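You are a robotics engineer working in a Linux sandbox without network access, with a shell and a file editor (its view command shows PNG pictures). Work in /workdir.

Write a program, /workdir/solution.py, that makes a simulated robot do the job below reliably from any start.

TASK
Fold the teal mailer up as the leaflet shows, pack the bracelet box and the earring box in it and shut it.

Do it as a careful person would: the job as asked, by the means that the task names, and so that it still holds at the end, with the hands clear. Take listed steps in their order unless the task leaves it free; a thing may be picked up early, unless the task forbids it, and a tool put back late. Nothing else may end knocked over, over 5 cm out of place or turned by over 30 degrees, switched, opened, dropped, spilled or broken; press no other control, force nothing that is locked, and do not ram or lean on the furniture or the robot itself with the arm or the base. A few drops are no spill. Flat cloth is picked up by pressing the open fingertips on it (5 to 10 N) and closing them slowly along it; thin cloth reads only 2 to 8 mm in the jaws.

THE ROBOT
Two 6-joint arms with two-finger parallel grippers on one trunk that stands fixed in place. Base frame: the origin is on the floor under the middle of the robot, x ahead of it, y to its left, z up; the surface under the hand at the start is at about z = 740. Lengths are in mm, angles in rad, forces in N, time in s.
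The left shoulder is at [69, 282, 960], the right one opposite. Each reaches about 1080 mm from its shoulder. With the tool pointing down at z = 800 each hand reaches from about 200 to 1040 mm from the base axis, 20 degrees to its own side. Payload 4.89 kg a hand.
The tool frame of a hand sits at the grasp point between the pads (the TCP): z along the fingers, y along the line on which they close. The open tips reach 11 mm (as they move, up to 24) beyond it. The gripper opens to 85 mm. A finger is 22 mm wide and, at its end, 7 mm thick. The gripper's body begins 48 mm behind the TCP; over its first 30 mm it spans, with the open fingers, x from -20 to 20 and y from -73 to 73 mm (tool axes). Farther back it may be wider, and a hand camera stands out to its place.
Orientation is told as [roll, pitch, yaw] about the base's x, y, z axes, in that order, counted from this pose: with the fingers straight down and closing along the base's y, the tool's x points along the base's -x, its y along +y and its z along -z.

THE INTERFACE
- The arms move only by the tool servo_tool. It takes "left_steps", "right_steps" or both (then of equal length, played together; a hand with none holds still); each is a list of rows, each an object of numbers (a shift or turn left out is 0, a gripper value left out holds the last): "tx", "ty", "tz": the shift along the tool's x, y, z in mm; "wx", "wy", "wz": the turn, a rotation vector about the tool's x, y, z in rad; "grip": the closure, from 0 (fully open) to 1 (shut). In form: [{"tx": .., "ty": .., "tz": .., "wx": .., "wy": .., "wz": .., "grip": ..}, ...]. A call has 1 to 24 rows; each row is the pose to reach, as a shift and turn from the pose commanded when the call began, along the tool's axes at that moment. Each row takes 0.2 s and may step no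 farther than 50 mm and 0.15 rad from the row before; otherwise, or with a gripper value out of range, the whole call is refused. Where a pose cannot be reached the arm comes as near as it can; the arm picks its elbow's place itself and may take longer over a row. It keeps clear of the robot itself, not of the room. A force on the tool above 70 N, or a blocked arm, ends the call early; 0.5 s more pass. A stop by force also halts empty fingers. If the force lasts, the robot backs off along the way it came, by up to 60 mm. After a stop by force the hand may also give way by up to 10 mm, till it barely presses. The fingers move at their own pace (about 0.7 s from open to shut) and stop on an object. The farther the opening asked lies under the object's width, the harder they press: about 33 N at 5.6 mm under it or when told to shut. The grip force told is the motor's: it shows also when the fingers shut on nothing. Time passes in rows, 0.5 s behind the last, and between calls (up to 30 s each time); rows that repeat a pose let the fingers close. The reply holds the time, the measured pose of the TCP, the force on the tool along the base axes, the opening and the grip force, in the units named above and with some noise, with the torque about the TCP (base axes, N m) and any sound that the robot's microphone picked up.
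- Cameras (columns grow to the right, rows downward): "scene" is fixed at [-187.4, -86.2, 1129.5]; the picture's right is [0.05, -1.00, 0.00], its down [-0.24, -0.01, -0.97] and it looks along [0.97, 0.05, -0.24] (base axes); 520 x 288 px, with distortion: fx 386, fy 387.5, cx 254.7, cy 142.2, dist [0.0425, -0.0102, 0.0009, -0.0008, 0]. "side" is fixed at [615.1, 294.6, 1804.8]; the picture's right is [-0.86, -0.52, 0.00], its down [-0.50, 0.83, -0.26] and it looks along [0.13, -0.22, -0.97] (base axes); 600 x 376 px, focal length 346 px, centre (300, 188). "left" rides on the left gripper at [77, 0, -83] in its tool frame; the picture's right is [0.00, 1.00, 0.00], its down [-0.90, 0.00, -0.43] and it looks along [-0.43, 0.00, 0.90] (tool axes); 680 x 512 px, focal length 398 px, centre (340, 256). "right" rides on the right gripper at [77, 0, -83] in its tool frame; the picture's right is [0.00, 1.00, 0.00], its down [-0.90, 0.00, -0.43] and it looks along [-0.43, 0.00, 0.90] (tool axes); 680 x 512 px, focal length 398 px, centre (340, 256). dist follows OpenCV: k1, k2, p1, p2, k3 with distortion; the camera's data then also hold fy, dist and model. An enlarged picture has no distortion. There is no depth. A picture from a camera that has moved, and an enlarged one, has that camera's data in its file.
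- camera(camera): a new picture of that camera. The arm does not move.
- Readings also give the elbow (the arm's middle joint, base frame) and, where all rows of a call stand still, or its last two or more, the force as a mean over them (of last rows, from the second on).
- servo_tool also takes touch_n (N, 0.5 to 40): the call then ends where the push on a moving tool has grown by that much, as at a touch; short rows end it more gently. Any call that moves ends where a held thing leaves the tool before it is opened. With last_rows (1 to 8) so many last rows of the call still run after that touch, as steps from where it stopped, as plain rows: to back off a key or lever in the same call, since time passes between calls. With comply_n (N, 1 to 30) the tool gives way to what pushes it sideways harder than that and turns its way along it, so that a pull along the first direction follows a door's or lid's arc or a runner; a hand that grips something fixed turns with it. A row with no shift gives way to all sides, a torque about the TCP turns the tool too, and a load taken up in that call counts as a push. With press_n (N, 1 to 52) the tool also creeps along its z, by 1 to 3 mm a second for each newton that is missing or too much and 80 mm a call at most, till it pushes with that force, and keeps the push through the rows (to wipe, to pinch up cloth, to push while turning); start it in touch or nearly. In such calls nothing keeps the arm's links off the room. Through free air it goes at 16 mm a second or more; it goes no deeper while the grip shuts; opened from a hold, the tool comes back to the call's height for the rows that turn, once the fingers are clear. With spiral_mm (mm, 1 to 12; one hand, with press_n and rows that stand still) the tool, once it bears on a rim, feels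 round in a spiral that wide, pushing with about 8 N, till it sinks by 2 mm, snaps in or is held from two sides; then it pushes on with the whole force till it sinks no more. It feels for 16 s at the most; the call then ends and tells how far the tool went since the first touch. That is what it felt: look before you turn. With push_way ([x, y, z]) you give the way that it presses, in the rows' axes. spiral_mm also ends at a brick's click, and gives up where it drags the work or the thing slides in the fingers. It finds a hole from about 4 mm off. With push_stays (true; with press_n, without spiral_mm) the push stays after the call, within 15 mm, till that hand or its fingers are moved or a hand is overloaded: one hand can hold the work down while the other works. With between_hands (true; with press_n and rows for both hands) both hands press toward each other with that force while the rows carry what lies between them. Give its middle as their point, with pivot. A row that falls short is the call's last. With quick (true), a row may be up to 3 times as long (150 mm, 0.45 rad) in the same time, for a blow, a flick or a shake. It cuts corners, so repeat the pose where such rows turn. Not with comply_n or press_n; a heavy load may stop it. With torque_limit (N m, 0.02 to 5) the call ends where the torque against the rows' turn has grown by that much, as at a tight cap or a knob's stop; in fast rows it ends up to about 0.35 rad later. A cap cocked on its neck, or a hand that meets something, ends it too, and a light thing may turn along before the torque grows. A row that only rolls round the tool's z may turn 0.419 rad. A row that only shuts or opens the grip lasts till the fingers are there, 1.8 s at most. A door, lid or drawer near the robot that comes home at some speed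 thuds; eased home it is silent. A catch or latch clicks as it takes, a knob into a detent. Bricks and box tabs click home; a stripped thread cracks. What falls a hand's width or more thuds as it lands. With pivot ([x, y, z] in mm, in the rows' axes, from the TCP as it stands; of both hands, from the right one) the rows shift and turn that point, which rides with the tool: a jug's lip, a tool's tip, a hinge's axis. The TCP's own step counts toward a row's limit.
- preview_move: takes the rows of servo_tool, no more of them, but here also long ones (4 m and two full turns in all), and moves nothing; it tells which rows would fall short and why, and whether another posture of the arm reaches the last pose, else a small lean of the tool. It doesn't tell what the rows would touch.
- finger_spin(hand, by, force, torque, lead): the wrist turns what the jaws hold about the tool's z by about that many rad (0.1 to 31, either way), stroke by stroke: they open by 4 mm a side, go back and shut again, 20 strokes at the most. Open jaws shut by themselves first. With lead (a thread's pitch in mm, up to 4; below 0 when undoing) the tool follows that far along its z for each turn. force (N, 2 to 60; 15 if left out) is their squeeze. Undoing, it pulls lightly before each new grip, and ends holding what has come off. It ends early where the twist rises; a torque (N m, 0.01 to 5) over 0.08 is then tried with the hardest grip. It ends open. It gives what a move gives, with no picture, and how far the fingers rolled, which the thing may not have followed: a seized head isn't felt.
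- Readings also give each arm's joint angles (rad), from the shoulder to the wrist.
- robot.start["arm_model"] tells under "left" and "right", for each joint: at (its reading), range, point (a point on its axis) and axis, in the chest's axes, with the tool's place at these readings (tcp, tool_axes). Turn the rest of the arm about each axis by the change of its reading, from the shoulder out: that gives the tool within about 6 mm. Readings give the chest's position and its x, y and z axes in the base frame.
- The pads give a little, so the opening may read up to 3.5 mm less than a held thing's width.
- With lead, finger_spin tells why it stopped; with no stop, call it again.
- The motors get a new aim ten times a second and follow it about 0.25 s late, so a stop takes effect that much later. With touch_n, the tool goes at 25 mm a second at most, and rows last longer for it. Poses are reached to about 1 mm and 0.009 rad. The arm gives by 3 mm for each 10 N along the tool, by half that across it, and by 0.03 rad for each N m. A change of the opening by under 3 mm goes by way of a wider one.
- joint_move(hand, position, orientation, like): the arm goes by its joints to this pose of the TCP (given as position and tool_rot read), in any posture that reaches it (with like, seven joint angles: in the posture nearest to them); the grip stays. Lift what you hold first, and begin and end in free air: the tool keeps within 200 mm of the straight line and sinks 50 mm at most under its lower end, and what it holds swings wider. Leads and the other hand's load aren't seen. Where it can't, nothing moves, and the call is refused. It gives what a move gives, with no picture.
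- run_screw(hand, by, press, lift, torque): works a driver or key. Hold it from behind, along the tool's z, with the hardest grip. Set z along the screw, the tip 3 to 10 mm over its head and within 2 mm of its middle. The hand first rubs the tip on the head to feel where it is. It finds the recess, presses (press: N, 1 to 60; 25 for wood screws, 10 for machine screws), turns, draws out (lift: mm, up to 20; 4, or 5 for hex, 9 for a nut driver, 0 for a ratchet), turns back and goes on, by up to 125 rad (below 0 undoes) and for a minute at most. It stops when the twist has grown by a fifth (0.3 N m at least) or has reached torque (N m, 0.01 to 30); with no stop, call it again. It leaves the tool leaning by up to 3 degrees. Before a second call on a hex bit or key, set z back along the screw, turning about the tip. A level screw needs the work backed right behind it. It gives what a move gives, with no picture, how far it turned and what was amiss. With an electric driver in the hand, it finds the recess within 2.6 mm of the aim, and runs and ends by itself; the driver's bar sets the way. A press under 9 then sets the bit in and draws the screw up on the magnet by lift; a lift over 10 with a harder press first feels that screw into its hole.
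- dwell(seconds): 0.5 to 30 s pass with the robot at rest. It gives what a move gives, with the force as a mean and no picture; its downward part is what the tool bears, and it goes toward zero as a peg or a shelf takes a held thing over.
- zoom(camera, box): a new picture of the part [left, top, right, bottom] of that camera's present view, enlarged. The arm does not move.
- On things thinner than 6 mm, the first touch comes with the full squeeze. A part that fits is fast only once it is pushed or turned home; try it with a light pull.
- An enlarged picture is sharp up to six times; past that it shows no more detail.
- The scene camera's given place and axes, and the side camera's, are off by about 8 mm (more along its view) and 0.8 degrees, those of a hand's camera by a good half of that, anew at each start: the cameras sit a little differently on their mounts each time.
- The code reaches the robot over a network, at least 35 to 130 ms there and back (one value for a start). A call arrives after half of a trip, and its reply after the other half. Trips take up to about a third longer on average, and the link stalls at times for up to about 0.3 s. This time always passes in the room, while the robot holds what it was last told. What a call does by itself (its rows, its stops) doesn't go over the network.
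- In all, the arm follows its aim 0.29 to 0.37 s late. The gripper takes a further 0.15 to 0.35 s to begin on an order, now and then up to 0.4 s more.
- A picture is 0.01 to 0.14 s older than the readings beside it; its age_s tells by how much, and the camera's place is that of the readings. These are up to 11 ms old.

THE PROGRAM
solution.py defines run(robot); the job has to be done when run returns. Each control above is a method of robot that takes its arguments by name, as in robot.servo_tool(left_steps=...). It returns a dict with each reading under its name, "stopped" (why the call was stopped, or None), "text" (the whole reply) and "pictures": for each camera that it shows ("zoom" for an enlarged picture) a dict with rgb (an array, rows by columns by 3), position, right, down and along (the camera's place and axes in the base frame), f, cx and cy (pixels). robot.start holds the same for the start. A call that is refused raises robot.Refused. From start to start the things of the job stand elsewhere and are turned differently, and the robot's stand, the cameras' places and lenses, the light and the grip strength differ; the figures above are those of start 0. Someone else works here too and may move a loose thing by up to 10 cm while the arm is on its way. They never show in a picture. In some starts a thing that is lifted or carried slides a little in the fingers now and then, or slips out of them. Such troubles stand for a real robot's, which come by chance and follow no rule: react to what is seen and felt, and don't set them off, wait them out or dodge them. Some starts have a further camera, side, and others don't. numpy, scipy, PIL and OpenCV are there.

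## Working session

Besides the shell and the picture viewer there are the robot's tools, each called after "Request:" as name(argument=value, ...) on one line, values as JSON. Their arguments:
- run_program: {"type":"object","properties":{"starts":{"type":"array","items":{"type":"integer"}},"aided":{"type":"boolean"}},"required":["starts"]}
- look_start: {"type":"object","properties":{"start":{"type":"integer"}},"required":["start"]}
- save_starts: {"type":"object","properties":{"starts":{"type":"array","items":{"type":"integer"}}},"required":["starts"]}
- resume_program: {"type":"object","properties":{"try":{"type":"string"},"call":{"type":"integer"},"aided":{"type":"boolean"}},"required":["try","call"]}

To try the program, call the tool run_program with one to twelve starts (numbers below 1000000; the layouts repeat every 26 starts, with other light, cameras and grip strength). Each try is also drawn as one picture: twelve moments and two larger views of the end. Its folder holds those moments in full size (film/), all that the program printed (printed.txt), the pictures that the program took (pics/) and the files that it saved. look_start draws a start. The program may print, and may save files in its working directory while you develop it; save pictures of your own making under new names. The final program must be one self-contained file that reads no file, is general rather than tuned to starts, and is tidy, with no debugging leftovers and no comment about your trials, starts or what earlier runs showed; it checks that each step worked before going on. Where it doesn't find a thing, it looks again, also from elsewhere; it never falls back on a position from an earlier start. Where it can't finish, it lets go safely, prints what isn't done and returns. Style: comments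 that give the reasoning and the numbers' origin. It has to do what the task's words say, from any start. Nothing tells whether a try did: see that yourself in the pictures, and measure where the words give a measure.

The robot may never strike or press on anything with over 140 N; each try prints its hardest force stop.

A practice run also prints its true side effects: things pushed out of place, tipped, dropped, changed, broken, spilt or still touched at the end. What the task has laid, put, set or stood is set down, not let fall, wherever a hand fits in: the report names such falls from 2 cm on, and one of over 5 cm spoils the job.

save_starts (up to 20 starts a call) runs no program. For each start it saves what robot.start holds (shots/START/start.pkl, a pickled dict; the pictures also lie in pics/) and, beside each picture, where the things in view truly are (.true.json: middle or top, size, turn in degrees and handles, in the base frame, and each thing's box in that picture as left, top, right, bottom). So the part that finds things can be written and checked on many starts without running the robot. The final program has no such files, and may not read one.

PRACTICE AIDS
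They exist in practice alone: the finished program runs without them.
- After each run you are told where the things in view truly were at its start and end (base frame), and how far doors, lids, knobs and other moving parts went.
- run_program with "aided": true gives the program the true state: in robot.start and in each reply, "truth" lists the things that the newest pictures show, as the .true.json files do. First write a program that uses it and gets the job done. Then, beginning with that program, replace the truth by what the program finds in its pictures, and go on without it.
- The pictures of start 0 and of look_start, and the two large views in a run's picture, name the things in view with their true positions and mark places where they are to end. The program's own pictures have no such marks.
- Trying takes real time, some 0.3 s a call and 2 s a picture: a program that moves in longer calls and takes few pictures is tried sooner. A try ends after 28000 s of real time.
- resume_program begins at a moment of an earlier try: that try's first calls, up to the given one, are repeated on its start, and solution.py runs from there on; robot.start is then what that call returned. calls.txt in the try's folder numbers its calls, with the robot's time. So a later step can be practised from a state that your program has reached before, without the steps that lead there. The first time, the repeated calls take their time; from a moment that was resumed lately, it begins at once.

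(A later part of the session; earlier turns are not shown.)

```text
truly, parts that move: teal mailer right back ear turns from 90 (shut) to 0 (open) degrees: 0 at the start, -64.4 to 158.4 on the way, 89.5 at the end; teal mailer right wall top turns from 90 (shut) to 0 (open) degrees: 0 at the start, 0 to 99.1 on the way, 91.8 at the end; teal mailer right outer wall turns from 90 (shut) to 0 (open) degrees: 0 at the start, -0.1 to 90.4 on the way, 89.6 at the end; teal mailer right inner wall turns from 90 (shut) to 0 (open) degrees: 0 at the start, 0 to 108.6 on the way, 87.6 at the end; teal mailer right lid wing turns from 90 (shut) to 0 (open) degrees: 0 at the start, 0 to 172 on the way, 98.1 at the end; teal mailer back wall turns from 90 (shut) to 0 (open) degrees: -0 at the start, -0.1 to 158.4 on the way, 88.7 at the end; teal mailer lid turns from 90 (shut) to 0 (open) degrees: 0 at the start, -40.7 to 91.6 on the way, 91.5 at the end; teal mailer right front ear turns from 90 (shut) to 0 (open) degrees: -0 at the start, -43.4 to 161.5 on the way, 89.5 at the end

start 27: the program ran to its end; ended at 496 s after 242 calls; force stops 1, the hardest at 70 N; side effects: none; picture: runs/029_start27/film.png
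truly, at the start (base frame, mm): teal mailer middle [660.0, -69.0, 741.0], turned -102.0 degrees; bracelet box middle [1012.0, 97.0, 753.0], turned -54.0 degrees; teal mailer inside top [664.0, -70.0, 743.0], turned -102.0 degrees; earring box middle [947.0, 186.0, 753.0], turned -144.0 degrees; teal mailer right back ear middle [724.0, -208.0, 741.0], turned to 0.0 degrees (shut 90.0, open 0.0); teal mailer right inner wall middle [618.0, -263.0, 741.0], turned to 0.0 degrees (shut 90.0, open 0.0); teal mailer right wall top middle [625.0, -230.0, 741.0], turned to 0.0 degrees (shut 90.0, open 0.0); teal mailer right outer wall middle [633.0, -196.0, 741.0], turned to 0.0 degrees (shut 90.0, open 0.0); teal mailer right lid wing middle [818.0, -216.0, 741.0], turned to 0.0 degrees (shut 90.0, open 0.0); teal mailer right front ear middle [544.0, -169.0, 741.0], turned to -0.0 degrees (shut 90.0, open 0.0); teal mailer back wall middle [751.0, -88.0, 741.0], turned to -0.0 degrees (shut 90.0, open 0.0); teal mailer lid middle [840.0, -107.0, 741.0], turned to 0.0 degrees (shut 90.0, open 0.0); teal mailer tuck flap middle [926.0, -126.0, 741.0], turned to -0.0 degrees (shut 90.0, open 0.0); teal mailer front wall middle [569.0, -49.0, 741.0], turned to 0.0 degrees (shut 90.0, open 0.0); mailer leaflet middle [1055.0, -341.0, 873.0], turned -134.0 degrees; teal mailer left inner wall middle [702.0, 126.0, 741.0], turned to 0.0 degrees (shut 90.0, open 0.0)
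truly, at the end (base frame, mm): teal mailer middle [599.0, -105.0, 741.0], turned -92.0 degrees; bracelet box middle [634.0, -109.0, 752.0], turned -92.0 degrees; teal mailer inside top [603.0, -105.0, 743.0], turned -92.0 degrees; earring box middle [582.0, -107.0, 752.0], turned 178.0 degrees; teal mailer left wall top middle [601.0, -10.0, 804.0], turned to 93.2 degrees (shut 90.0, open 0.0); teal mailer right wall top middle [596.0, -200.0, 804.0], turned to 92.4 degrees (shut 90.0, open 0.0); teal mailer right front ear middle [560.0, -199.0, 773.0], turned to 89.5 degrees (shut 90.0, open 0.0); teal mailer left front ear middle [565.0, -9.0, 773.0], turned to 89.5 degrees (shut 90.0, open 0.0); teal mailer right lid wing middle [600.0, -189.0, 779.0], turned to 98.3 degrees (shut 90.0, open 0.0); teal mailer left lid wing middle [604.0, -22.0, 779.0], turned to 98.3 degrees (shut 90.0, open 0.0); teal mailer left outer wall middle [601.0, -7.0, 773.0], turned to 89.6 degrees (shut 90.0, open 0.0); teal mailer right outer wall middle [596.0, -204.0, 773.0], turned to 89.6 degrees (shut 90.0, open 0.0); teal mailer right inner wall middle [596.0, -196.0, 773.0], turned to 86.9 degrees (shut 90.0, open 0.0); teal mailer left inner wall middle [601.0, -14.0, 773.0], turned to 86.2 degrees (shut 90.0, open 0.0); teal mailer left back ear middle [636.0, -11.0, 772.0], turned to 89.5 degrees (shut 90.0, open 0.0); teal mailer right back ear middle [631.0, -201.0, 772.0], turned to 89.5 degrees (shut 90.0, open 0.0)
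truly, parts that move: teal mailer right back ear turns from 90 (shut) to 0 (open) degrees: 0 at the start, -45.7 to 157.6 on the way, 89.5 at the end; teal mailer right inner wall turns from 90 (shut) to 0 (open) degrees: 0 at the start, 0 to 109.4 on the way, 86.9 at the end; teal mailer right wall top turns from 90 (shut) to 0 (open) degrees: 0 at the start, 0 to 98.1 on the way, 92.4 at the end; teal mailer right outer wall turns from 90 (shut) to 0 (open) degrees: 0 at the start, -0.1 to 90.4 on the way, 89.6 at the end; teal mailer right lid wing turns from 90 (shut) to 0 (open) degrees: 0 at the start, 0 to 172 on the way, 98.3 at the end; teal mailer right front ear turns from 90 (shut) to 0 (open) degrees: -0 at the start, -32.1 to 159.6 on the way, 89.5 at the end; teal mailer back wall turns from 90 (shut) to 0 (open) degrees: -0 at the start, -0.1 to 153.1 on the way, 87.5 at the end; teal mailer lid turns from 90 (shut) to 0 (open) degrees: 0 at the start, -40.7 to 93.8 on the way, 93.8 at the end

start 29: the program ran to its end; ended at 438 s after 223 calls; force stops 0; side effects: none; picture: runs/029_start29/film.png
truly, at the start (base frame, mm): teal mailer middle [489.0, 274.0, 741.0], turned -107.0 degrees; bracelet box middle [528.0, 715.0, 753.0], turned 108.0 degrees; teal mailer inside top [493.0, 273.0, 743.0], turned -107.0 degrees; earring box middle [562.0, 611.0, 753.0], turned 18.0 degrees; teal mailer right inner wall middle [431.0, 83.0, 741.0], turned to 0.0 degrees (shut 90.0, open 0.0); teal mailer right wall top middle [441.0, 116.0, 741.0], turned to 0.0 degrees (shut 90.0, open 0.0); teal mailer right outer wall middle [451.0, 150.0, 741.0], turned to 0.0 degrees (shut 90.0, open 0.0); teal mailer right back ear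 middle [541.0, 130.0, 741.0], turned to 0.0 degrees (shut 90.0, open 0.0); wooden order tray middle [540.0, 677.0, 744.0], turned 18.0 degrees; teal mailer right front ear middle [366.0, 184.0, 741.0], turned to -0.0 degrees (shut 90.0, open 0.0); teal mailer right lid wing middle [634.0, 114.0, 741.0], turned to 0.0 degrees (shut 90.0, open 0.0); teal mailer back wall middle [578.0, 247.0, 741.0], turned to -0.0 degrees (shut 90.0, open 0.0); teal mailer front wall middle [400.0, 301.0, 741.0], turned to 0.0 degrees (shut 90.0, open 0.0); teal mailer lid middle [666.0, 220.0, 741.0], turned to 0.0 degrees (shut 90.0, open 0.0)
truly, at the end (base frame, mm): teal mailer middle [465.0, 188.0, 741.0], turned -97.0 degrees; bracelet box middle [496.0, 181.0, 752.0], turned 83.0 degrees; teal mailer inside top [469.0, 187.0, 743.0], turned -97.0 degrees; earring box middle [445.0, 188.0, 752.0], turned -8.0 degrees; teal mailer right wall top middle [453.0, 93.0, 805.0], turned to 88.8 degrees (shut 90.0, open 0.0); teal mailer left wall top middle [477.0, 282.0, 804.0], turned to 93.0 degrees (shut 90.0, open 0.0); teal mailer right front ear middle [418.0, 98.0, 773.0], turned to 89.5 degrees (shut 90.0, open 0.0); teal mailer left front ear middle [442.0, 287.0, 773.0], turned to 89.5 degrees (shut 90.0, open 0.0); teal mailer right lid wing middle [460.0, 104.0, 779.0], turned to 98.4 degrees (shut 90.0, open 0.0); teal mailer right outer wall middle [453.0, 90.0, 773.0], turned to 89.5 degrees (shut 90.0, open 0.0); teal mailer right inner wall middle [454.0, 97.0, 774.0], turned to 90.5 degrees (shut 90.0, open 0.0); teal mailer left outer wall middle [478.0, 285.0, 773.0], turned to 89.5 degrees (shut 90.0, open 0.0); teal mailer left lid wing middle [481.0, 269.0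, 779.0], turned to 99.7 degrees (shut 90.0, open 0.0); teal mailer left inner wall middle [477.0, 278.0, 773.0], turned to 86.3 degrees (shut 90.0, open 0.0); teal mailer right back ear middle [489.0, 89.0, 773.0], turned to 89.5 degrees (shut 90.0, open 0.0); teal mailer left back ear middle [513.0, 278.0, 773.0], turned to 89.5 degrees (shut 90.0, open 0.0)
truly, parts that move: teal mailer right inner wall turns from 90 (shut) to 0 (open) degrees: 0 at the start, -0.1 to 108.2 on the way, 90.5 at the end; teal mailer right wall top turns from 90 (shut) to 0 (open) degrees: 0 at the start, -0.1 to 98.2 on the way, 88.8 at the end; teal mailer right outer wall turns from 90 (shut) to 0 (open) degrees: 0 at the start, 0 to 90.4 on the way, 89.5 at the end; teal mailer right back ear turns from 90 (shut) to 0 (open) degrees: 0 at the start, -54.5 to 157.8 on the way, 89.5 at the end; teal mailer right front ear turns from 90 (shut) to 0 (open) degrees: -0 at the start, -41.7 to 158.9 on the way, 89.5 at the end; teal mailer right lid wing turns from 90 (shut) to 0 (open) degrees: 0 at the start, 0 to 172 on the way, 98.4 at the end; teal mailer back wall turns from 90 (shut) to 0 (open) degrees: -0 at the start, -0.1 to 155.4 on the way, 86.6 at the end; teal mailer front wall turns from 90 (shut) to 0 (open) degrees: 0 at the start, 0 to 150.4 on the way, 86.1 at the end

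start 30: the program ran to its end; ended at 436 s after 221 calls; force stops 1, the hardest at 70 N; side effects: none; picture: runs/029_start30/film.png
truly, at the start (base frame, mm): teal mailer middle [519.0, 273.0, 741.0], turned -73.0 degrees; bracelet box middle [545.0, 709.0, 753.0], turned 131.0 degrees; teal mailer inside top [523.0, 274.0, 743.0], turned -73.0 degrees; earring box middle [617.0, 626.0, 753.0], turned 41.0 degrees; teal mailer right front ear middle [467.0, 130.0, 741.0], turned to -0.0 degrees (shut 90.0, open 0.0); teal mailer right wall top middle [567.0, 115.0, 741.0], turned to 0.0 degrees (shut 90.0, open 0.0); teal mailer right outer wall middle [556.0, 149.0, 741.0], turned to 0.0 degrees (shut 90.0, open 0.0); teal mailer right inner wall middle [577.0, 83.0, 741.0], turned to 0.0 degrees (shut 90.0, open 0.0); teal mailer front wall middle [430.0, 246.0, 741.0], turned to 0.0 degrees (shut 90.0, open 0.0); teal mailer right back ear middle [642.0, 183.0, 741.0], turned to 0.0 degrees (shut 90.0, open 0.0); teal mailer back wall middle [608.0, 300.0, 741.0], turned to -0.0 degrees (shut 90.0, open 0.0); wooden order tray middle [571.0, 679.0, 744.0], turned 41.0 degrees; teal mailer left front ear middle [396.0, 364.0, 741.0], turned to -0.0 degrees (shut 90.0, open 0.0); teal mailer right lid wing middle [728.0, 221.0, 741.0], turned to 0.0 degrees (shut 90.0, open 0.0); teal mailer left outer wall middle [481.0, 398.0, 741.0], turned to 0.0 degrees (shut 90.0, open 0.0); teal mailer left inner wall middle [461.0, 464.0, 741.0], turned to 0.0 degrees (shut 90.0, open 0.0)
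truly, at the end (base frame, mm): teal mailer middle [429.0, 232.0, 741.0], turned -100.0 degrees; bracelet box middle [459.0, 224.0, 752.0], turned 79.0 degrees; teal mailer inside top [433.0, 231.0, 743.0], turned -100.0 degrees; earring box middle [406.0, 233.0, 752.0], turned 77.0 degrees; teal mailer left wall top middle [446.0, 325.0, 804.0], turned to 93.6 degrees (shut 90.0, open 0.0); teal mailer right wall top middle [412.0, 138.0, 805.0], turned to 82.0 degrees (shut 90.0, open 0.0); teal mailer left front ear middle [412.0, 332.0, 772.0], turned to 89.5 degrees (shut 90.0, open 0.0); teal mailer right front ear middle [377.0, 144.0, 772.0], turned to 89.5 degrees (shut 90.0, open 0.0); teal mailer left lid wing middle [446.0, 314.0, 779.0], turned to 98.4 degrees (shut 90.0, open 0.0); teal mailer left outer wall middle [447.0, 329.0, 773.0], turned to 89.6 degrees (shut 90.0, open 0.0); teal mailer right lid wing middle [415.0, 149.0, 779.0], turned to 98.2 degrees (shut 90.0, open 0.0); teal mailer left inner wall middle [445.0, 322.0, 773.0], turned to 85.8 degrees (shut 90.0, open 0.0); teal mailer right outer wall middle [411.0, 135.0, 773.0], turned to 89.6 degrees (shut 90.0, open 0.0); teal mailer right inner wall middle [412.0, 142.0, 774.0], turned to 97.2 degrees (shut 90.0, open 0.0); teal mailer left back ear middle [480.0, 319.0, 772.0], turned to 89.5 degrees (shut 90.0, open 0.0); teal mailer right back ear middle [445.0, 132.0, 772.0], turned to 89.5 degrees (shut 90.0, open 0.0)
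truly, parts that move: teal mailer right front ear turns from 90 (shut) to 0 (open) degrees: -0 at the start, -50.5 to 161.7 on the way, 89.5 at the end; teal mailer right wall top turns from 90 (shut) to 0 (open) degrees: 0 at the start, -0.1 to 98.3 on the way, 82 at the end; teal mailer right outer wall turns from 90 (shut) to 0 (open) degrees: 0 at the start, -0.1 to 90.4 on the way, 89.6 at the end; teal mailer right inner wall turns from 90 (shut) to 0 (open) degrees: 0 at the start, -0.1 to 109.4 on the way, 97.2 at the end; teal mailer front wall turns from 90 (shut) to 0 (open) degrees: 0 at the start, 0 to 152.7 on the way, 88.7 at the end; teal mailer right back ear turns from 90 (shut) to 0 (open) degrees: 0 at the start, -32.7 to 157.9 on the way, 89.5 at the end; teal mailer back wall turns from 90 (shut) to 0 (open) degrees: -0 at the start, -0.1 to 149.6 on the way, 89.8 at the end; teal mailer left front ear turns from 90 (shut) to 0 (open) degrees: -0 at the start, -50.5 to 161.6 on the way, 89.5 at the end

start 31: the program ran to its end; ended at 513 s after 256 calls; force stops 1, the hardest at 70 N; side effects: none; picture: runs/029_start31/film.png
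truly, at the start (base frame, mm): teal mailer middle [691.0, -143.0, 741.0], turned 146.0 degrees; bracelet box middle [975.0, -8.0, 753.0], turned 52.0 degrees; teal mailer inside top [689.0, -146.0, 743.0], turned 146.0 degrees; earring box middle [907.0, -95.0, 753.0], turned -38.0 degrees; teal mailer left lid wing middle [677.0, -358.0, 741.0], turned to 0.0 degrees (shut 90.0, open 0.0); teal mailer tuck flap middle [537.0, -367.0, 741.0], turned to -0.0 degrees (shut 90.0, open 0.0); teal mailer lid middle [587.0, -295.0, 741.0], turned to 0.0 degrees (shut 90.0, open 0.0); teal mailer left back ear middle [740.0, -287.0, 741.0], turned to 0.0 degrees (shut 90.0, open 0.0); mailer leaflet middle [885.0, -516.0, 873.0], turned -140.0 degrees; teal mailer back wall middle [639.0, -219.0, 741.0], turned to -0.0 degrees (shut 90.0, open 0.0); teal mailer right lid wing middle [495.0, -233.0, 741.0], turned to 0.0 degrees (shut 90.0, open 0.0); teal mailer left outer wall middle [798.0, -216.0, 741.0], turned to 0.0 degrees (shut 90.0, open 0.0); teal mailer left wall top middle [827.0, -236.0, 741.0], turned to 0.0 degrees (shut 90.0, open 0.0); purple cloth middle [462.0, -636.0, 740.0], its own corners [[464.0, -453.0, 741.0], [284.0, -627.0, 741.0], [458.0, -810.0, 741.0], [637.0, -637.0, 742.0]], 100% lying open; teal mailer left inner wall middle [855.0, -255.0, 741.0], turned to 0.0 degrees (shut 90.0, open 0.0); teal mailer right back ear middle [538.0, -149.0, 741.0], turned to 0.0 degrees (shut 90.0, open 0.0)
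truly, at the end (base frame, mm): teal mailer middle [523.0, -178.0, 741.0], turned -90.0 degrees; bracelet box middle [557.0, -179.0, 752.0], turned 89.0 degrees; teal mailer inside top [527.0, -178.0, 743.0], turned -90.0 degrees; earring box middle [505.0, -182.0, 752.0], turned -1.0 degrees; teal mailer right wall top middle [523.0, -274.0, 804.0], turned to 92.1 degrees (shut 90.0, open 0.0); teal mailer left wall top middle [524.0, -83.0, 804.0], turned to 92.9 degrees (shut 90.0, open 0.0); teal mailer right front ear middle [486.0, -273.0, 774.0], turned to 89.5 degrees (shut 90.0, open 0.0); teal mailer left front ear middle [487.0, -83.0, 774.0], turned to 89.5 degrees (shut 90.0, open 0.0); teal mailer right lid wing middle [523.0, -262.0, 779.0], turned to 98.3 degrees (shut 90.0, open 0.0); teal mailer left lid wing middle [524.0, -95.0, 779.0], turned to 97.8 degrees (shut 90.0, open 0.0); teal mailer right outer wall middle [523.0, -277.0, 773.0], turned to 89.6 degrees (shut 90.0, open 0.0); teal mailer left outer wall middle [524.0, -80.0, 773.0], turned to 89.6 degrees (shut 90.0, open 0.0); teal mailer right inner wall middle [523.0, -270.0, 773.0], turned to 87.2 degrees (shut 90.0, open 0.0); teal mailer left inner wall middle [524.0, -87.0, 773.0], turned to 86.4 degrees (shut 90.0, open 0.0); teal mailer lid middle [524.0, -178.0, 802.0], turned to 91.0 degrees (shut 90.0, open 0.0); teal mailer right back ear middle [556.0, -274.0, 771.0], turned to 89.6 degrees (shut 90.0, open 0.0)
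truly, parts that move: teal mailer left lid wing turns from 90 (shut) to 0 (open) degrees: 0 at the start, 0 to 172 on the way, 97.8 at the end; teal mailer tuck flap turns from 90 (shut) to 0 (open) degrees: -0 at the start, -52.2 to 108 on the way, 88.5 at the end; teal mailer lid turns from 90 (shut) to 0 (open) degrees: 0 at the start, -40 to 91 on the way, 91 at the end; teal mailer left back ear turns from 90 (shut) to 0 (open) degrees: 0 at the start, -66 to 159.5 on the way, 89.9 at the end; teal mailer back wall turns from 90 (shut) to 0 (open) degrees: -0 at the start, -0.1 to 158.9 on the way, 89.4 at the end; teal mailer right lid wing turns from 90 (shut) to 0 (open) degrees: 0 at the start, 0 to 172 on the way, 98.3 at the end; teal mailer left outer wall turns from 90 (shut) to 0 (open) degrees: 0 at the start, -2 to 90.4 on the way, 89.6 at the end; teal mailer left wall top turns from 90 (shut) to 0 (open) degrees: 0 at the start, 0 to 98.4 on the way, 92.9 at the end

start 32: the program ran to its end; ended at 488 s after 249 calls; force stops 2, the hardest at 70 N; side effects: none; picture: runs/029_start32/film.png
truly, at the start (base frame, mm): teal mailer middle [726.0, -258.0, 741.0], turned -21.0 degrees; bracelet box middle [985.0, 63.0, 753.0], turned -72.0 degrees; teal mailer inside top [728.0, -254.0, 743.0], turned -21.0 degrees; earring box middle [951.0, 167.0, 753.0], turned -162.0 degrees; teal mailer front wall middle [692.0, -344.0, 741.0], turned to 0.0 degrees (shut 90.0, open 0.0); teal mailer left front ear middle [579.0, -298.0, 741.0], turned to -0.0 degrees (shut 90.0, open 0.0); teal mailer right front ear middle [807.0, -388.0, 741.0], turned to -0.0 degrees (shut 90.0, open 0.0); teal mailer left outer wall middle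 [605.0, -210.0, 741.0], turned to 0.0 degrees (shut 90.0, open 0.0); teal mailer right outer wall middle [847.0, -305.0, 741.0], turned to 0.0 degrees (shut 90.0, open 0.0); teal mailer left wall top middle [573.0, -197.0, 741.0], turned to 0.0 degrees (shut 90.0, open 0.0); teal mailer right wall top middle [880.0, -318.0, 741.0], turned to 0.0 degrees (shut 90.0, open 0.0); mailer leaflet middle [938.0, -570.0, 873.0], turned -119.0 degrees; teal mailer left lid wing middle [691.0, -45.0, 741.0], turned to 0.0 degrees (shut 90.0, open 0.0); teal mailer left inner wall middle [541.0, -185.0, 741.0], turned to 0.0 degrees (shut 90.0, open 0.0); teal mailer back wall middle [760.0, -171.0, 741.0], turned to -0.0 degrees (shut 90.0, open 0.0); teal mailer right inner wall middle [912.0, -330.0, 741.0], turned to 0.0 degrees (shut 90.0, open 0.0)
truly, at the end (base frame, mm): teal mailer middle [621.0, -234.0, 741.0], turned -89.0 degrees; bracelet box middle [655.0, -231.0, 752.0], turned -88.0 degrees; teal mailer inside top [625.0, -234.0, 743.0], turned -89.0 degrees; earring box middle [602.0, -233.0, 752.0], turned -179.0 degrees; teal mailer left wall top middle [619.0, -138.0, 804.0], turned to 93.2 degrees (shut 90.0, open 0.0); teal mailer right wall top middle [623.0, -329.0, 804.0], turned to 92.5 degrees (shut 90.0, open 0.0); teal mailer left front ear middle [583.0, -139.0, 774.0], turned to 89.5 degrees (shut 90.0, open 0.0); teal mailer right front ear middle [586.0, -329.0, 774.0], turned to 89.5 degrees (shut 90.0, open 0.0); teal mailer left lid wing middle [623.0, -150.0, 779.0], turned to 97.5 degrees (shut 90.0, open 0.0); teal mailer left outer wall middle [619.0, -135.0, 773.0], turned to 89.6 degrees (shut 90.0, open 0.0); teal mailer left inner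 wall middle [619.0, -142.0, 773.0], turned to 86.1 degrees (shut 90.0, open 0.0); teal mailer right lid wing middle [626.0, -317.0, 779.0], turned to 98.0 degrees (shut 90.0, open 0.0); teal mailer right outer wall middle [623.0, -332.0, 773.0], turned to 89.5 degrees (shut 90.0, open 0.0); teal mailer right inner wall middle [623.0, -325.0, 773.0], turned to 86.8 degrees (shut 90.0, open 0.0); teal mailer left back ear middle [654.0, -138.0, 773.0], turned to 89.5 degrees (shut 90.0, open 0.0); teal mailer lid middle [625.0, -234.0, 802.0], turned to 94.3 degrees (shut 90.0, open 0.0)
truly, parts that move: teal mailer front wall turns from 90 (shut) to 0 (open) degrees: 0 at the start, 0 to 149.5 on the way, 85.4 at the end; teal mailer left front ear turns from 90 (shut) to 0 (open) degrees: -0 at the start, -38.2 to 157.7 on the way, 89.5 at the end; teal mailer right front ear turns from 90 (shut) to 0 (open) degrees: -0 at the start, -38.2 to 156.9 on the way, 89.5 at the end; teal mailer left outer wall turns from 90 (shut) to 0 (open) degrees: 0 at the start, -0.2 to 90.4 on the way, 89.6 at the end; teal mailer right outer wall turns from 90 (shut) to 0 (open) degrees: 0 at the start, -0.1 to 90.4 on the way, 89.5 at the end; teal mailer left wall top turns from 90 (shut) to 0 (open) degrees: 0 at the start, 0 to 99 on the way, 93.2 at the end; teal mailer right wall top turns from 90 (shut) to 0 (open) degrees: 0 at the start, -0.3 to 98.1 on the way, 92.5 at the end; teal mailer left lid wing turns from 90 (shut) to 0 (open) degrees: 0 at the start, 0 to 171.4 on the way, 97.5 at the end

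start 33: the program ran to its end; ended at 388 s after 196 calls; force stops 1, the hardest at 70 N; side effects: mailer right side is still touched; mailer right roll is still touched; order bracelet is still touched; picture: runs/029_start33/film.png
truly, at the start (base frame, mm): teal mailer middle [803.0, -133.0, 741.0], turned 157.0 degrees; bracelet box middle [1052.0, 87.0, 753.0], turned 2.0 degrees; teal mailer inside top [802.0, -137.0, 743.0], turned 157.0 degrees; earring box middle [942.0, 83.0, 753.0], turned -88.0 degrees; teal mailer right lid wing middle [629.0, -260.0, 741.0], turned to 0.0 degrees (shut 90.0, open 0.0); teal mailer tuck flap middle [696.0, -383.0, 741.0], turned to -0.0 degrees (shut 90.0, open 0.0); teal mailer lid middle [731.0, -303.0, 741.0], turned to 0.0 degrees (shut 90.0, open 0.0); teal mailer right back ear middle [655.0, -169.0, 741.0], turned to 0.0 degrees (shut 90.0, open 0.0); teal mailer back wall middle [767.0, -219.0, 741.0], turned to -0.0 degrees (shut 90.0, open 0.0); teal mailer right inner wall middle [620.0, -55.0, 741.0], turned to 0.0 degrees (shut 90.0, open 0.0); purple cloth middle [568.0, -601.0, 740.0], its own corners [[570.0, -418.0, 741.0], [390.0, -592.0, 741.0], [564.0, -775.0, 741.0], [743.0, -602.0, 742.0]], 100% lying open; teal mailer right front ear middle [727.0, -1.0, 741.0], turned to -0.0 degrees (shut 90.0, open 0.0); teal mailer left lid wing middle [832.0, -347.0, 741.0], turned to 0.0 degrees (shut 90.0, open 0.0); teal mailer right wall top middle [651.0, -68.0, 741.0], turned to 0.0 degrees (shut 90.0, open 0.0); teal mailer right outer wall middle [684.0, -82.0, 741.0], turned to 0.0 degrees (shut 90.0, open 0.0)
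truly, at the end (base frame, mm): teal mailer middle [638.0, -117.0, 741.0], turned -101.0 degrees; bracelet box middle [1051.0, 88.0, 753.0], turned 1.0 degrees; teal mailer inside top [642.0, -118.0, 743.0], turned -101.0 degrees; earring box middle [942.0, 85.0, 753.0], turned -89.0 degrees; wooden order tray middle [1012.0, 86.0, 744.0], turned -89.0 degrees; teal mailer right wall top middle [620.0, -209.0, 805.0], turned to 81.0 degrees (shut 90.0, open 0.0); teal mailer right outer wall middle [619.0, -213.0, 773.0], turned to 90.4 degrees (shut 90.0, open 0.0); teal mailer right inner wall middle [620.0, -206.0, 774.0], turned to 98.2 degrees (shut 90.0, open 0.0); teal mailer right front ear middle [586.0, -203.0, 772.0], turned to 90.0 degrees (shut 90.0, open 0.0); teal mailer right back ear middle [653.0, -217.0, 772.0], turned to 90.0 degrees (shut 90.0, open 0.0); teal mailer right lid wing middle [681.0, -238.0, 865.0], turned to 0.1 degrees (shut 90.0, open 0.0); teal mailer front wall middle [578.0, -105.0, 773.0], turned to 90.0 degrees (shut 90.0, open 0.0); teal mailer lid middle [702.0, -130.0, 864.0], turned to -4.1 degrees (shut 90.0, open 0.0); teal mailer back wall middle [698.0, -129.0, 773.0], turned to 90.1 degrees (shut 90.0, open 0.0); teal mailer tuck flap middle [709.0, -131.0, 952.0], turned to -0.3 degrees (shut 90.0, open 0.0); teal mailer left wall top middle [657.0, -24.0, 805.0], turned to 79.7 degrees (shut 90.0, open 0.0)
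truly, parts that move: teal mailer right lid wing turns from 90 (shut) to 0 (open) degrees: 0 at the start, 0 to 0.1 on the way, 0.1 at the end; teal mailer tuck flap turns from 90 (shut) to 0 (open) degrees: -0 at the start, -50.1 to 89.8 on the way, -0.3 at the end; teal mailer lid turns from 90 (shut) to 0 (open) degrees: 0 at the start, -19.7 to 6.1 on the way, -4.1 at the end; teal mailer right back ear turns from 90 (shut) to 0 (open) degrees: 0 at the start, -39.1 to 156.7 on the way, 90 at the end; teal mailer back wall turns from 90 (shut) to 0 (open) degrees: -0 at the start, -0.1 to 151.3 on the way, 90.1 at the end; teal mailer right inner wall turns from 90 (shut) to 0 (open) degrees: 0 at the start, 0 to 109.2 on the way, 98.2 at the end; teal mailer right front ear turns from 90 (shut) to 0 (open) degrees: -0 at the start, -37.1 to 158.8 on the way, 90 at the end; teal mailer left lid wing turns from 90 (shut) to 0 (open) degrees: 0 at the start, 0 to 0.6 on the way, 0.5 at the end

start 34: the program ran to its end; ended at 472 s after 233 calls; force stops 0; side effects: none; picture: runs/029_start34/film.png
truly, at the start (base frame, mm): teal mailer middle [684.0, -49.0, 741.0], turned -156.0 degrees; bracelet box middle [906.0, 156.0, 753.0], turned -110.0 degrees; teal mailer inside top [686.0, -53.0, 743.0], turned -156.0 degrees; earring box middle [945.0, 259.0, 753.0], turned 160.0 degrees; teal mailer right back ear middle [611.0, -184.0, 741.0], turned to 0.0 degrees (shut 90.0, open 0.0); teal mailer right wall top middle [534.0, -118.0, 741.0], turned to 0.0 degrees (shut 90.0, open 0.0); teal mailer right outer wall middle [566.0, -103.0, 741.0], turned to 0.0 degrees (shut 90.0, open 0.0); teal mailer right inner wall middle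 [503.0, -132.0, 741.0], turned to 0.0 degrees (shut 90.0, open 0.0); teal mailer right lid wing middle [661.0, -264.0, 741.0], turned to 0.0 degrees (shut 90.0, open 0.0); teal mailer back wall middle [723.0, -134.0, 741.0], turned to -0.0 degrees (shut 90.0, open 0.0); teal mailer right front ear middle [535.0, -17.0, 741.0], turned to -0.0 degrees (shut 90.0, open 0.0); teal mailer lid middle [761.0, -217.0, 741.0], turned to -0.0 degrees (shut 90.0, open 0.0); teal mailer front wall middle [646.0, 35.0, 741.0], turned to 0.0 degrees (shut 90.0, open 0.0); teal mailer tuck flap middle [797.0, -297.0, 741.0], turned to -0.0 degrees (shut 90.0, open 0.0); teal mailer left back ear middle [834.0, -82.0, 741.0], turned to 0.0 degrees (shut 90.0, open 0.0); teal mailer left lid wing middle [862.0, -172.0, 741.0], turned to 0.0 degrees (shut 90.0, open 0.0)
truly, at the end (base frame, mm): teal mailer middle [588.0, -100.0, 741.0], turned -92.0 degrees; bracelet box middle [620.0, -103.0, 752.0], turned -93.0 degrees; teal mailer inside top [592.0, -100.0, 743.0], turned -92.0 degrees; earring box middle [569.0, -99.0, 752.0], turned 177.0 degrees; teal mailer left wall top middle [592.0, -5.0, 804.0], turned to 93.3 degrees (shut 90.0, open 0.0); teal mailer right wall top middle [584.0, -195.0, 804.0], turned to 92.5 degrees (shut 90.0, open 0.0); teal mailer left front ear middle [556.0, -3.0, 773.0], turned to 89.5 degrees (shut 90.0, open 0.0); teal mailer right front ear middle [548.0, -194.0, 773.0], turned to 89.5 degrees (shut 90.0, open 0.0); teal mailer left lid wing middle [595.0, -17.0, 779.0], turned to 98.2 degrees (shut 90.0, open 0.0); teal mailer left outer wall middle [592.0, -2.0, 773.0], turned to 89.6 degrees (shut 90.0, open 0.0); teal mailer right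 lid wing middle [588.0, -184.0, 779.0], turned to 98.3 degrees (shut 90.0, open 0.0); teal mailer right outer wall middle [583.0, -198.0, 773.0], turned to 89.5 degrees (shut 90.0, open 0.0); teal mailer left inner wall middle [592.0, -9.0, 773.0], turned to 86.1 degrees (shut 90.0, open 0.0); teal mailer right inner wall middle [584.0, -191.0, 773.0], turned to 86.8 degrees (shut 90.0, open 0.0); teal mailer left back ear middle [627.0, -6.0, 773.0], turned to 89.5 degrees (shut 90.0, open 0.0); teal mailer right back ear middle [619.0, -197.0, 773.0], turned to 89.5 degrees (shut 90.0, open 0.0)
truly, parts that move: teal mailer right back ear turns from 90 (shut) to 0 (open) degrees: 0 at the start, -40.3 to 158.5 on the way, 89.5 at the end; teal mailer right wall top turns from 90 (shut) to 0 (open) degrees: 0 at the start, -0.1 to 98 on the way, 92.5 at the end; teal mailer right outer wall turns from 90 (shut) to 0 (open) degrees: 0 at the start, -0.1 to 90.4 on the way, 89.5 at the end; teal mailer right inner wall turns from 90 (shut) to 0 (open) degrees: 0 at the start, -0.1 to 109.2 on the way, 86.8 at the end; teal mailer right lid wing turns from 90 (shut) to 0 (open) degrees: 0 at the start, 0 to 172 on the way, 98.3 at the end; teal mailer back wall turns from 90 (shut) to 0 (open) degrees: -0 at the start, -0.1 to 151.6 on the way, 86.3 at the end; teal mailer right front ear turns from 90 (shut) to 0 (open) degrees: -0 at the start, -30.5 to 157.8 on the way, 89.5 at the end; teal mailer lid turns from 90 (shut) to 0 (open) degrees: -0 at the start, -40 to 94.8 on the way, 94.7 at the end

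start 36: the program ran to its end; ended at 383 s after 181 calls; force stops 0; side effects: mailer right roll is still touched; order earring is still touched; picture: runs/029_start36/film.png
truly, at the start (base frame, mm): teal mailer middle [781.0, -56.0, 741.0], turned 144.0 degrees; bracelet box middle [962.0, 163.0, 753.0], turned -107.0 degrees; teal mailer inside top [779.0, -59.0, 743.0], turned 144.0 degrees; earring box middle [994.0, 268.0, 753.0], turned 163.0 degrees; teal mailer right lid wing middle [582.0, -140.0, 741.0], turned to 0.0 degrees (shut 90.0, open 0.0); teal mailer right back ear middle [628.0, -57.0, 741.0], turned to 0.0 degrees (shut 90.0, open 0.0); teal mailer lid middle [672.0, -204.0, 741.0], turned to 0.0 degrees (shut 90.0, open 0.0); teal mailer tuck flap middle [620.0, -275.0, 741.0], turned to -0.0 degrees (shut 90.0, open 0.0); teal mailer back wall middle [726.0, -131.0, 741.0], turned to -0.0 degrees (shut 90.0, open 0.0); teal mailer right outer wall middle [677.0, 21.0, 741.0], turned to 0.0 degrees (shut 90.0, open 0.0); teal mailer right wall top middle [649.0, 42.0, 741.0], turned to 0.0 degrees (shut 90.0, open 0.0); teal mailer right inner wall middle [621.0, 62.0, 741.0], turned to 0.0 degrees (shut 90.0, open 0.0); teal mailer right front ear middle [737.0, 90.0, 741.0], turned to -0.0 degrees (shut 90.0, open 0.0); teal mailer left lid wing middle [760.0, -271.0, 741.0], turned to 0.0 degrees (shut 90.0, open 0.0); teal mailer left back ear middle [825.0, -202.0, 741.0], turned to 0.0 degrees (shut 90.0, open 0.0)
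truly, at the end (base frame, mm): teal mailer middle [604.0, -111.0, 741.0], turned -91.0 degrees; bracelet box middle [636.0, -112.0, 752.0], turned -92.0 degrees; teal mailer inside top [608.0, -112.0, 743.0], turned -91.0 degrees; earring box middle [993.0, 267.0, 754.0], turned 161.0 degrees; teal mailer right wall top middle [602.0, -207.0, 805.0], turned to 81.1 degrees (shut 90.0, open 0.0); teal mailer right outer wall middle [602.0, -210.0, 773.0], turned to 89.6 degrees (shut 90.0, open 0.0); teal mailer right inner wall middle [602.0, -203.0, 775.0], turned to 98.2 degrees (shut 90.0, open 0.0); teal mailer right front ear middle [566.0, -206.0, 773.0], turned to 89.5 degrees (shut 90.0, open 0.0); teal mailer right back ear middle [636.0, -207.0, 771.0], turned to 89.6 degrees (shut 90.0, open 0.0); wooden order tray middle [971.0, 201.0, 744.0], turned 162.0 degrees; teal mailer right lid wing middle [672.0, -223.0, 865.0], turned to 0.1 degrees (shut 90.0, open 0.0); teal mailer front wall middle [541.0, -110.0, 773.0], turned to 86.3 degrees (shut 90.0, open 0.0); teal mailer back wall middle [665.0, -113.0, 773.0], turned to 90.8 degrees (shut 90.0, open 0.0); teal mailer lid middle [674.0, -113.0, 864.0], turned to -9.6 degrees (shut 90.0, open 0.0); teal mailer tuck flap middle [688.0, -113.0, 950.0], turned to -1.5 degrees (shut 90.0, open 0.0); teal mailer left wall top middle [606.0, -16.0, 805.0], turned to 79.6 degrees (shut 90.0, open 0.0)
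truly, parts that move: teal mailer right lid wing turns from 90 (shut) to 0 (open) degrees: 0 at the start, 0 to 0.2 on the way, 0.1 at the end; teal mailer right back ear turns from 90 (shut) to 0 (open) degrees: 0 at the start, -65.6 to 158.6 on the way, 89.6 at the end; teal mailer lid turns from 90 (shut) to 0 (open) degrees: 0 at the start, -29 to 7.7 on the way, -9.6 at the end; teal mailer tuck flap turns from 90 (shut) to 0 (open) degrees: -0 at the start, -51.8 to 89.5 on the way, -1.5 at the end; teal mailer back wall turns from 90 (shut) to 0 (open) degrees: -0 at the start, -0.1 to 158.7 on the way, 90.8 at the end; teal mailer right outer wall turns from 90 (shut) to 0 (open) degrees: 0 at the start, -0.1 to 90.4 on the way, 89.6 at the end; teal mailer right wall top turns from 90 (shut) to 0 (open) degrees: 0 at the start, 0 to 98 on the way, 81.1 at the end; teal mailer right inner wall turns from 90 (shut) to 0 (open) degrees: 0 at the start, 0 to 109 on the way, 98.2 at the end

start 38: the program ran to its end; ended at 361 s after 174 calls; force stops 0; side effects: none; picture: runs/029_start38/film.png
truly, at the start (base frame, mm): teal mailer middle [756.0, -36.0, 741.0], turned -125.0 degrees; bracelet box middle [1001.0, 170.0, 753.0], turned 117.0 degrees; teal mailer inside top [759.0, -38.0, 743.0], turned -125.0 degrees; earring box middle [1051.0, 72.0, 753.0], turned 27.0 degrees; teal mailer right inner wall middle [642.0, -199.0, 741.0], turned to 0.0 degrees (shut 90.0, open 0.0); teal mailer right wall top middle [662.0, -171.0, 741.0], turned to 0.0 degrees (shut 90.0, open 0.0); teal mailer right outer wall middle [682.0, -142.0, 741.0], turned to 0.0 degrees (shut 90.0, open 0.0); teal mailer right front ear middle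 [611.0, -83.0, 741.0], turned to -0.0 degrees (shut 90.0, open 0.0); teal mailer left front ear middle [751.0, 117.0, 741.0], turned to -0.0 degrees (shut 90.0, open 0.0); teal mailer right back ear middle [761.0, -189.0, 741.0], turned to 0.0 degrees (shut 90.0, open 0.0); teal mailer front wall middle [680.0, 17.0, 741.0], turned to 0.0 degrees (shut 90.0, open 0.0); teal mailer right lid wing middle [845.0, -232.0, 741.0], turned to 0.0 degrees (shut 90.0, open 0.0)
truly, at the end (base frame, mm): teal mailer middle [645.0, -117.0, 741.0], turned -102.0 degrees; bracelet box middle [1001.0, 170.0, 753.0], turned 117.0 degrees; teal mailer inside top [649.0, -118.0, 743.0], turned -102.0 degrees; earring box middle [1051.0, 72.0, 753.0], turned 27.0 degrees; teal mailer left inner wall middle [667.0, -11.0, 809.0], turned to 68.9 degrees (shut 90.0, open 0.0); teal mailer left lid wing middle [737.0, -24.0, 865.0], turned to -0.3 degrees (shut 90.0, open 0.0); teal mailer right lid wing middle [691.0, -240.0, 865.0], turned to 0.1 degrees (shut 90.0, open 0.0); teal mailer left wall top middle [673.0, 17.0, 794.0], turned to 38.9 degrees (shut 90.0, open 0.0); teal mailer right front ear middle [590.0, -203.0, 773.0], turned to 89.1 degrees (shut 90.0, open 0.0); teal mailer left front ear middle [630.0, -17.0, 773.0], turned to 89.3 degrees (shut 90.0, open 0.0); teal mailer left outer wall middle [669.0, -2.0, 766.0], turned to 51.5 degrees (shut 90.0, open 0.0); teal mailer tuck flap middle [729.0, -135.0, 950.0], turned to -2.8 degrees (shut 90.0, open 0.0); teal mailer right back ear middle [657.0, -218.0, 771.0], turned to 87.7 degrees (shut 90.0, open 0.0); teal mailer left back ear middle [697.0, -31.0, 771.0], turned to 88.5 degrees (shut 90.0, open 0.0);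 teal mailer lid middle [713.0, -132.0, 864.0], turned to -10.6 degrees (shut 90.0, open 0.0); teal mailer right outer wall middle [618.0, -245.0, 742.0], turned to 0.1 degrees (shut 90.0, open 0.0)
truly, parts that move: teal mailer right inner wall turns from 90 (shut) to 0 (open) degrees: 0 at the start, 0 to 0 on the way, -0 at the end; teal mailer right wall top turns from 90 (shut) to 0 (open) degrees: 0 at the start, 0 to 0 on the way, -0 at the end; teal mailer right outer wall turns from 90 (shut) to 0 (open) degrees: 0 at the start, 0 to 0.3 on the way, 0.1 at the end; teal mailer right front ear turns from 90 (shut) to 0 (open) degrees: -0 at the start, -33.9 to 158.4 on the way, 89.1 at the end; teal mailer left front ear turns from 90 (shut) to 0 (open) degrees: -0 at the start, -33.9 to 158.9 on the way, 89.3 at the end; teal mailer right back ear turns from 90 (shut) to 0 (open) degrees: 0 at the start, -68.8 to 159.5 on the way, 87.7 at the end; teal mailer front wall turns from 90 (shut) to 0 (open) degrees: 0 at the start, 0 to 148.5 on the way, 87.2 at the end; teal mailer right lid wing turns from 90 (shut) to 0 (open) degrees: 0 at the start, 0 to 0.1 on the way, 0.1 at the end
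```

```bash
cd /workdir; ls; ls runs | tail -20; wc -l src/*.py
```

```text
dev
pics
runs
shots
solution.py
src
start0
027_start14
027_start2
027_start25
027_start9
028_start11
028_start14
028_start2
028_start25
029_start11
029_start14
029_start26
029_start27
029_start29
029_start30
029_start31
029_start32
029_start33
029_start34
029_start36
029_start38
  226 src/a_geometry.py
  213 src/b_motion.py
  231 src/c_vision.py
   93 src/d_seeing.py
   95 src/d_site.py
  341 src/e_fold.py
  132 src/f_place.py
  240 src/g_pack.py
   20 src/h_run.py
 1591 total
```

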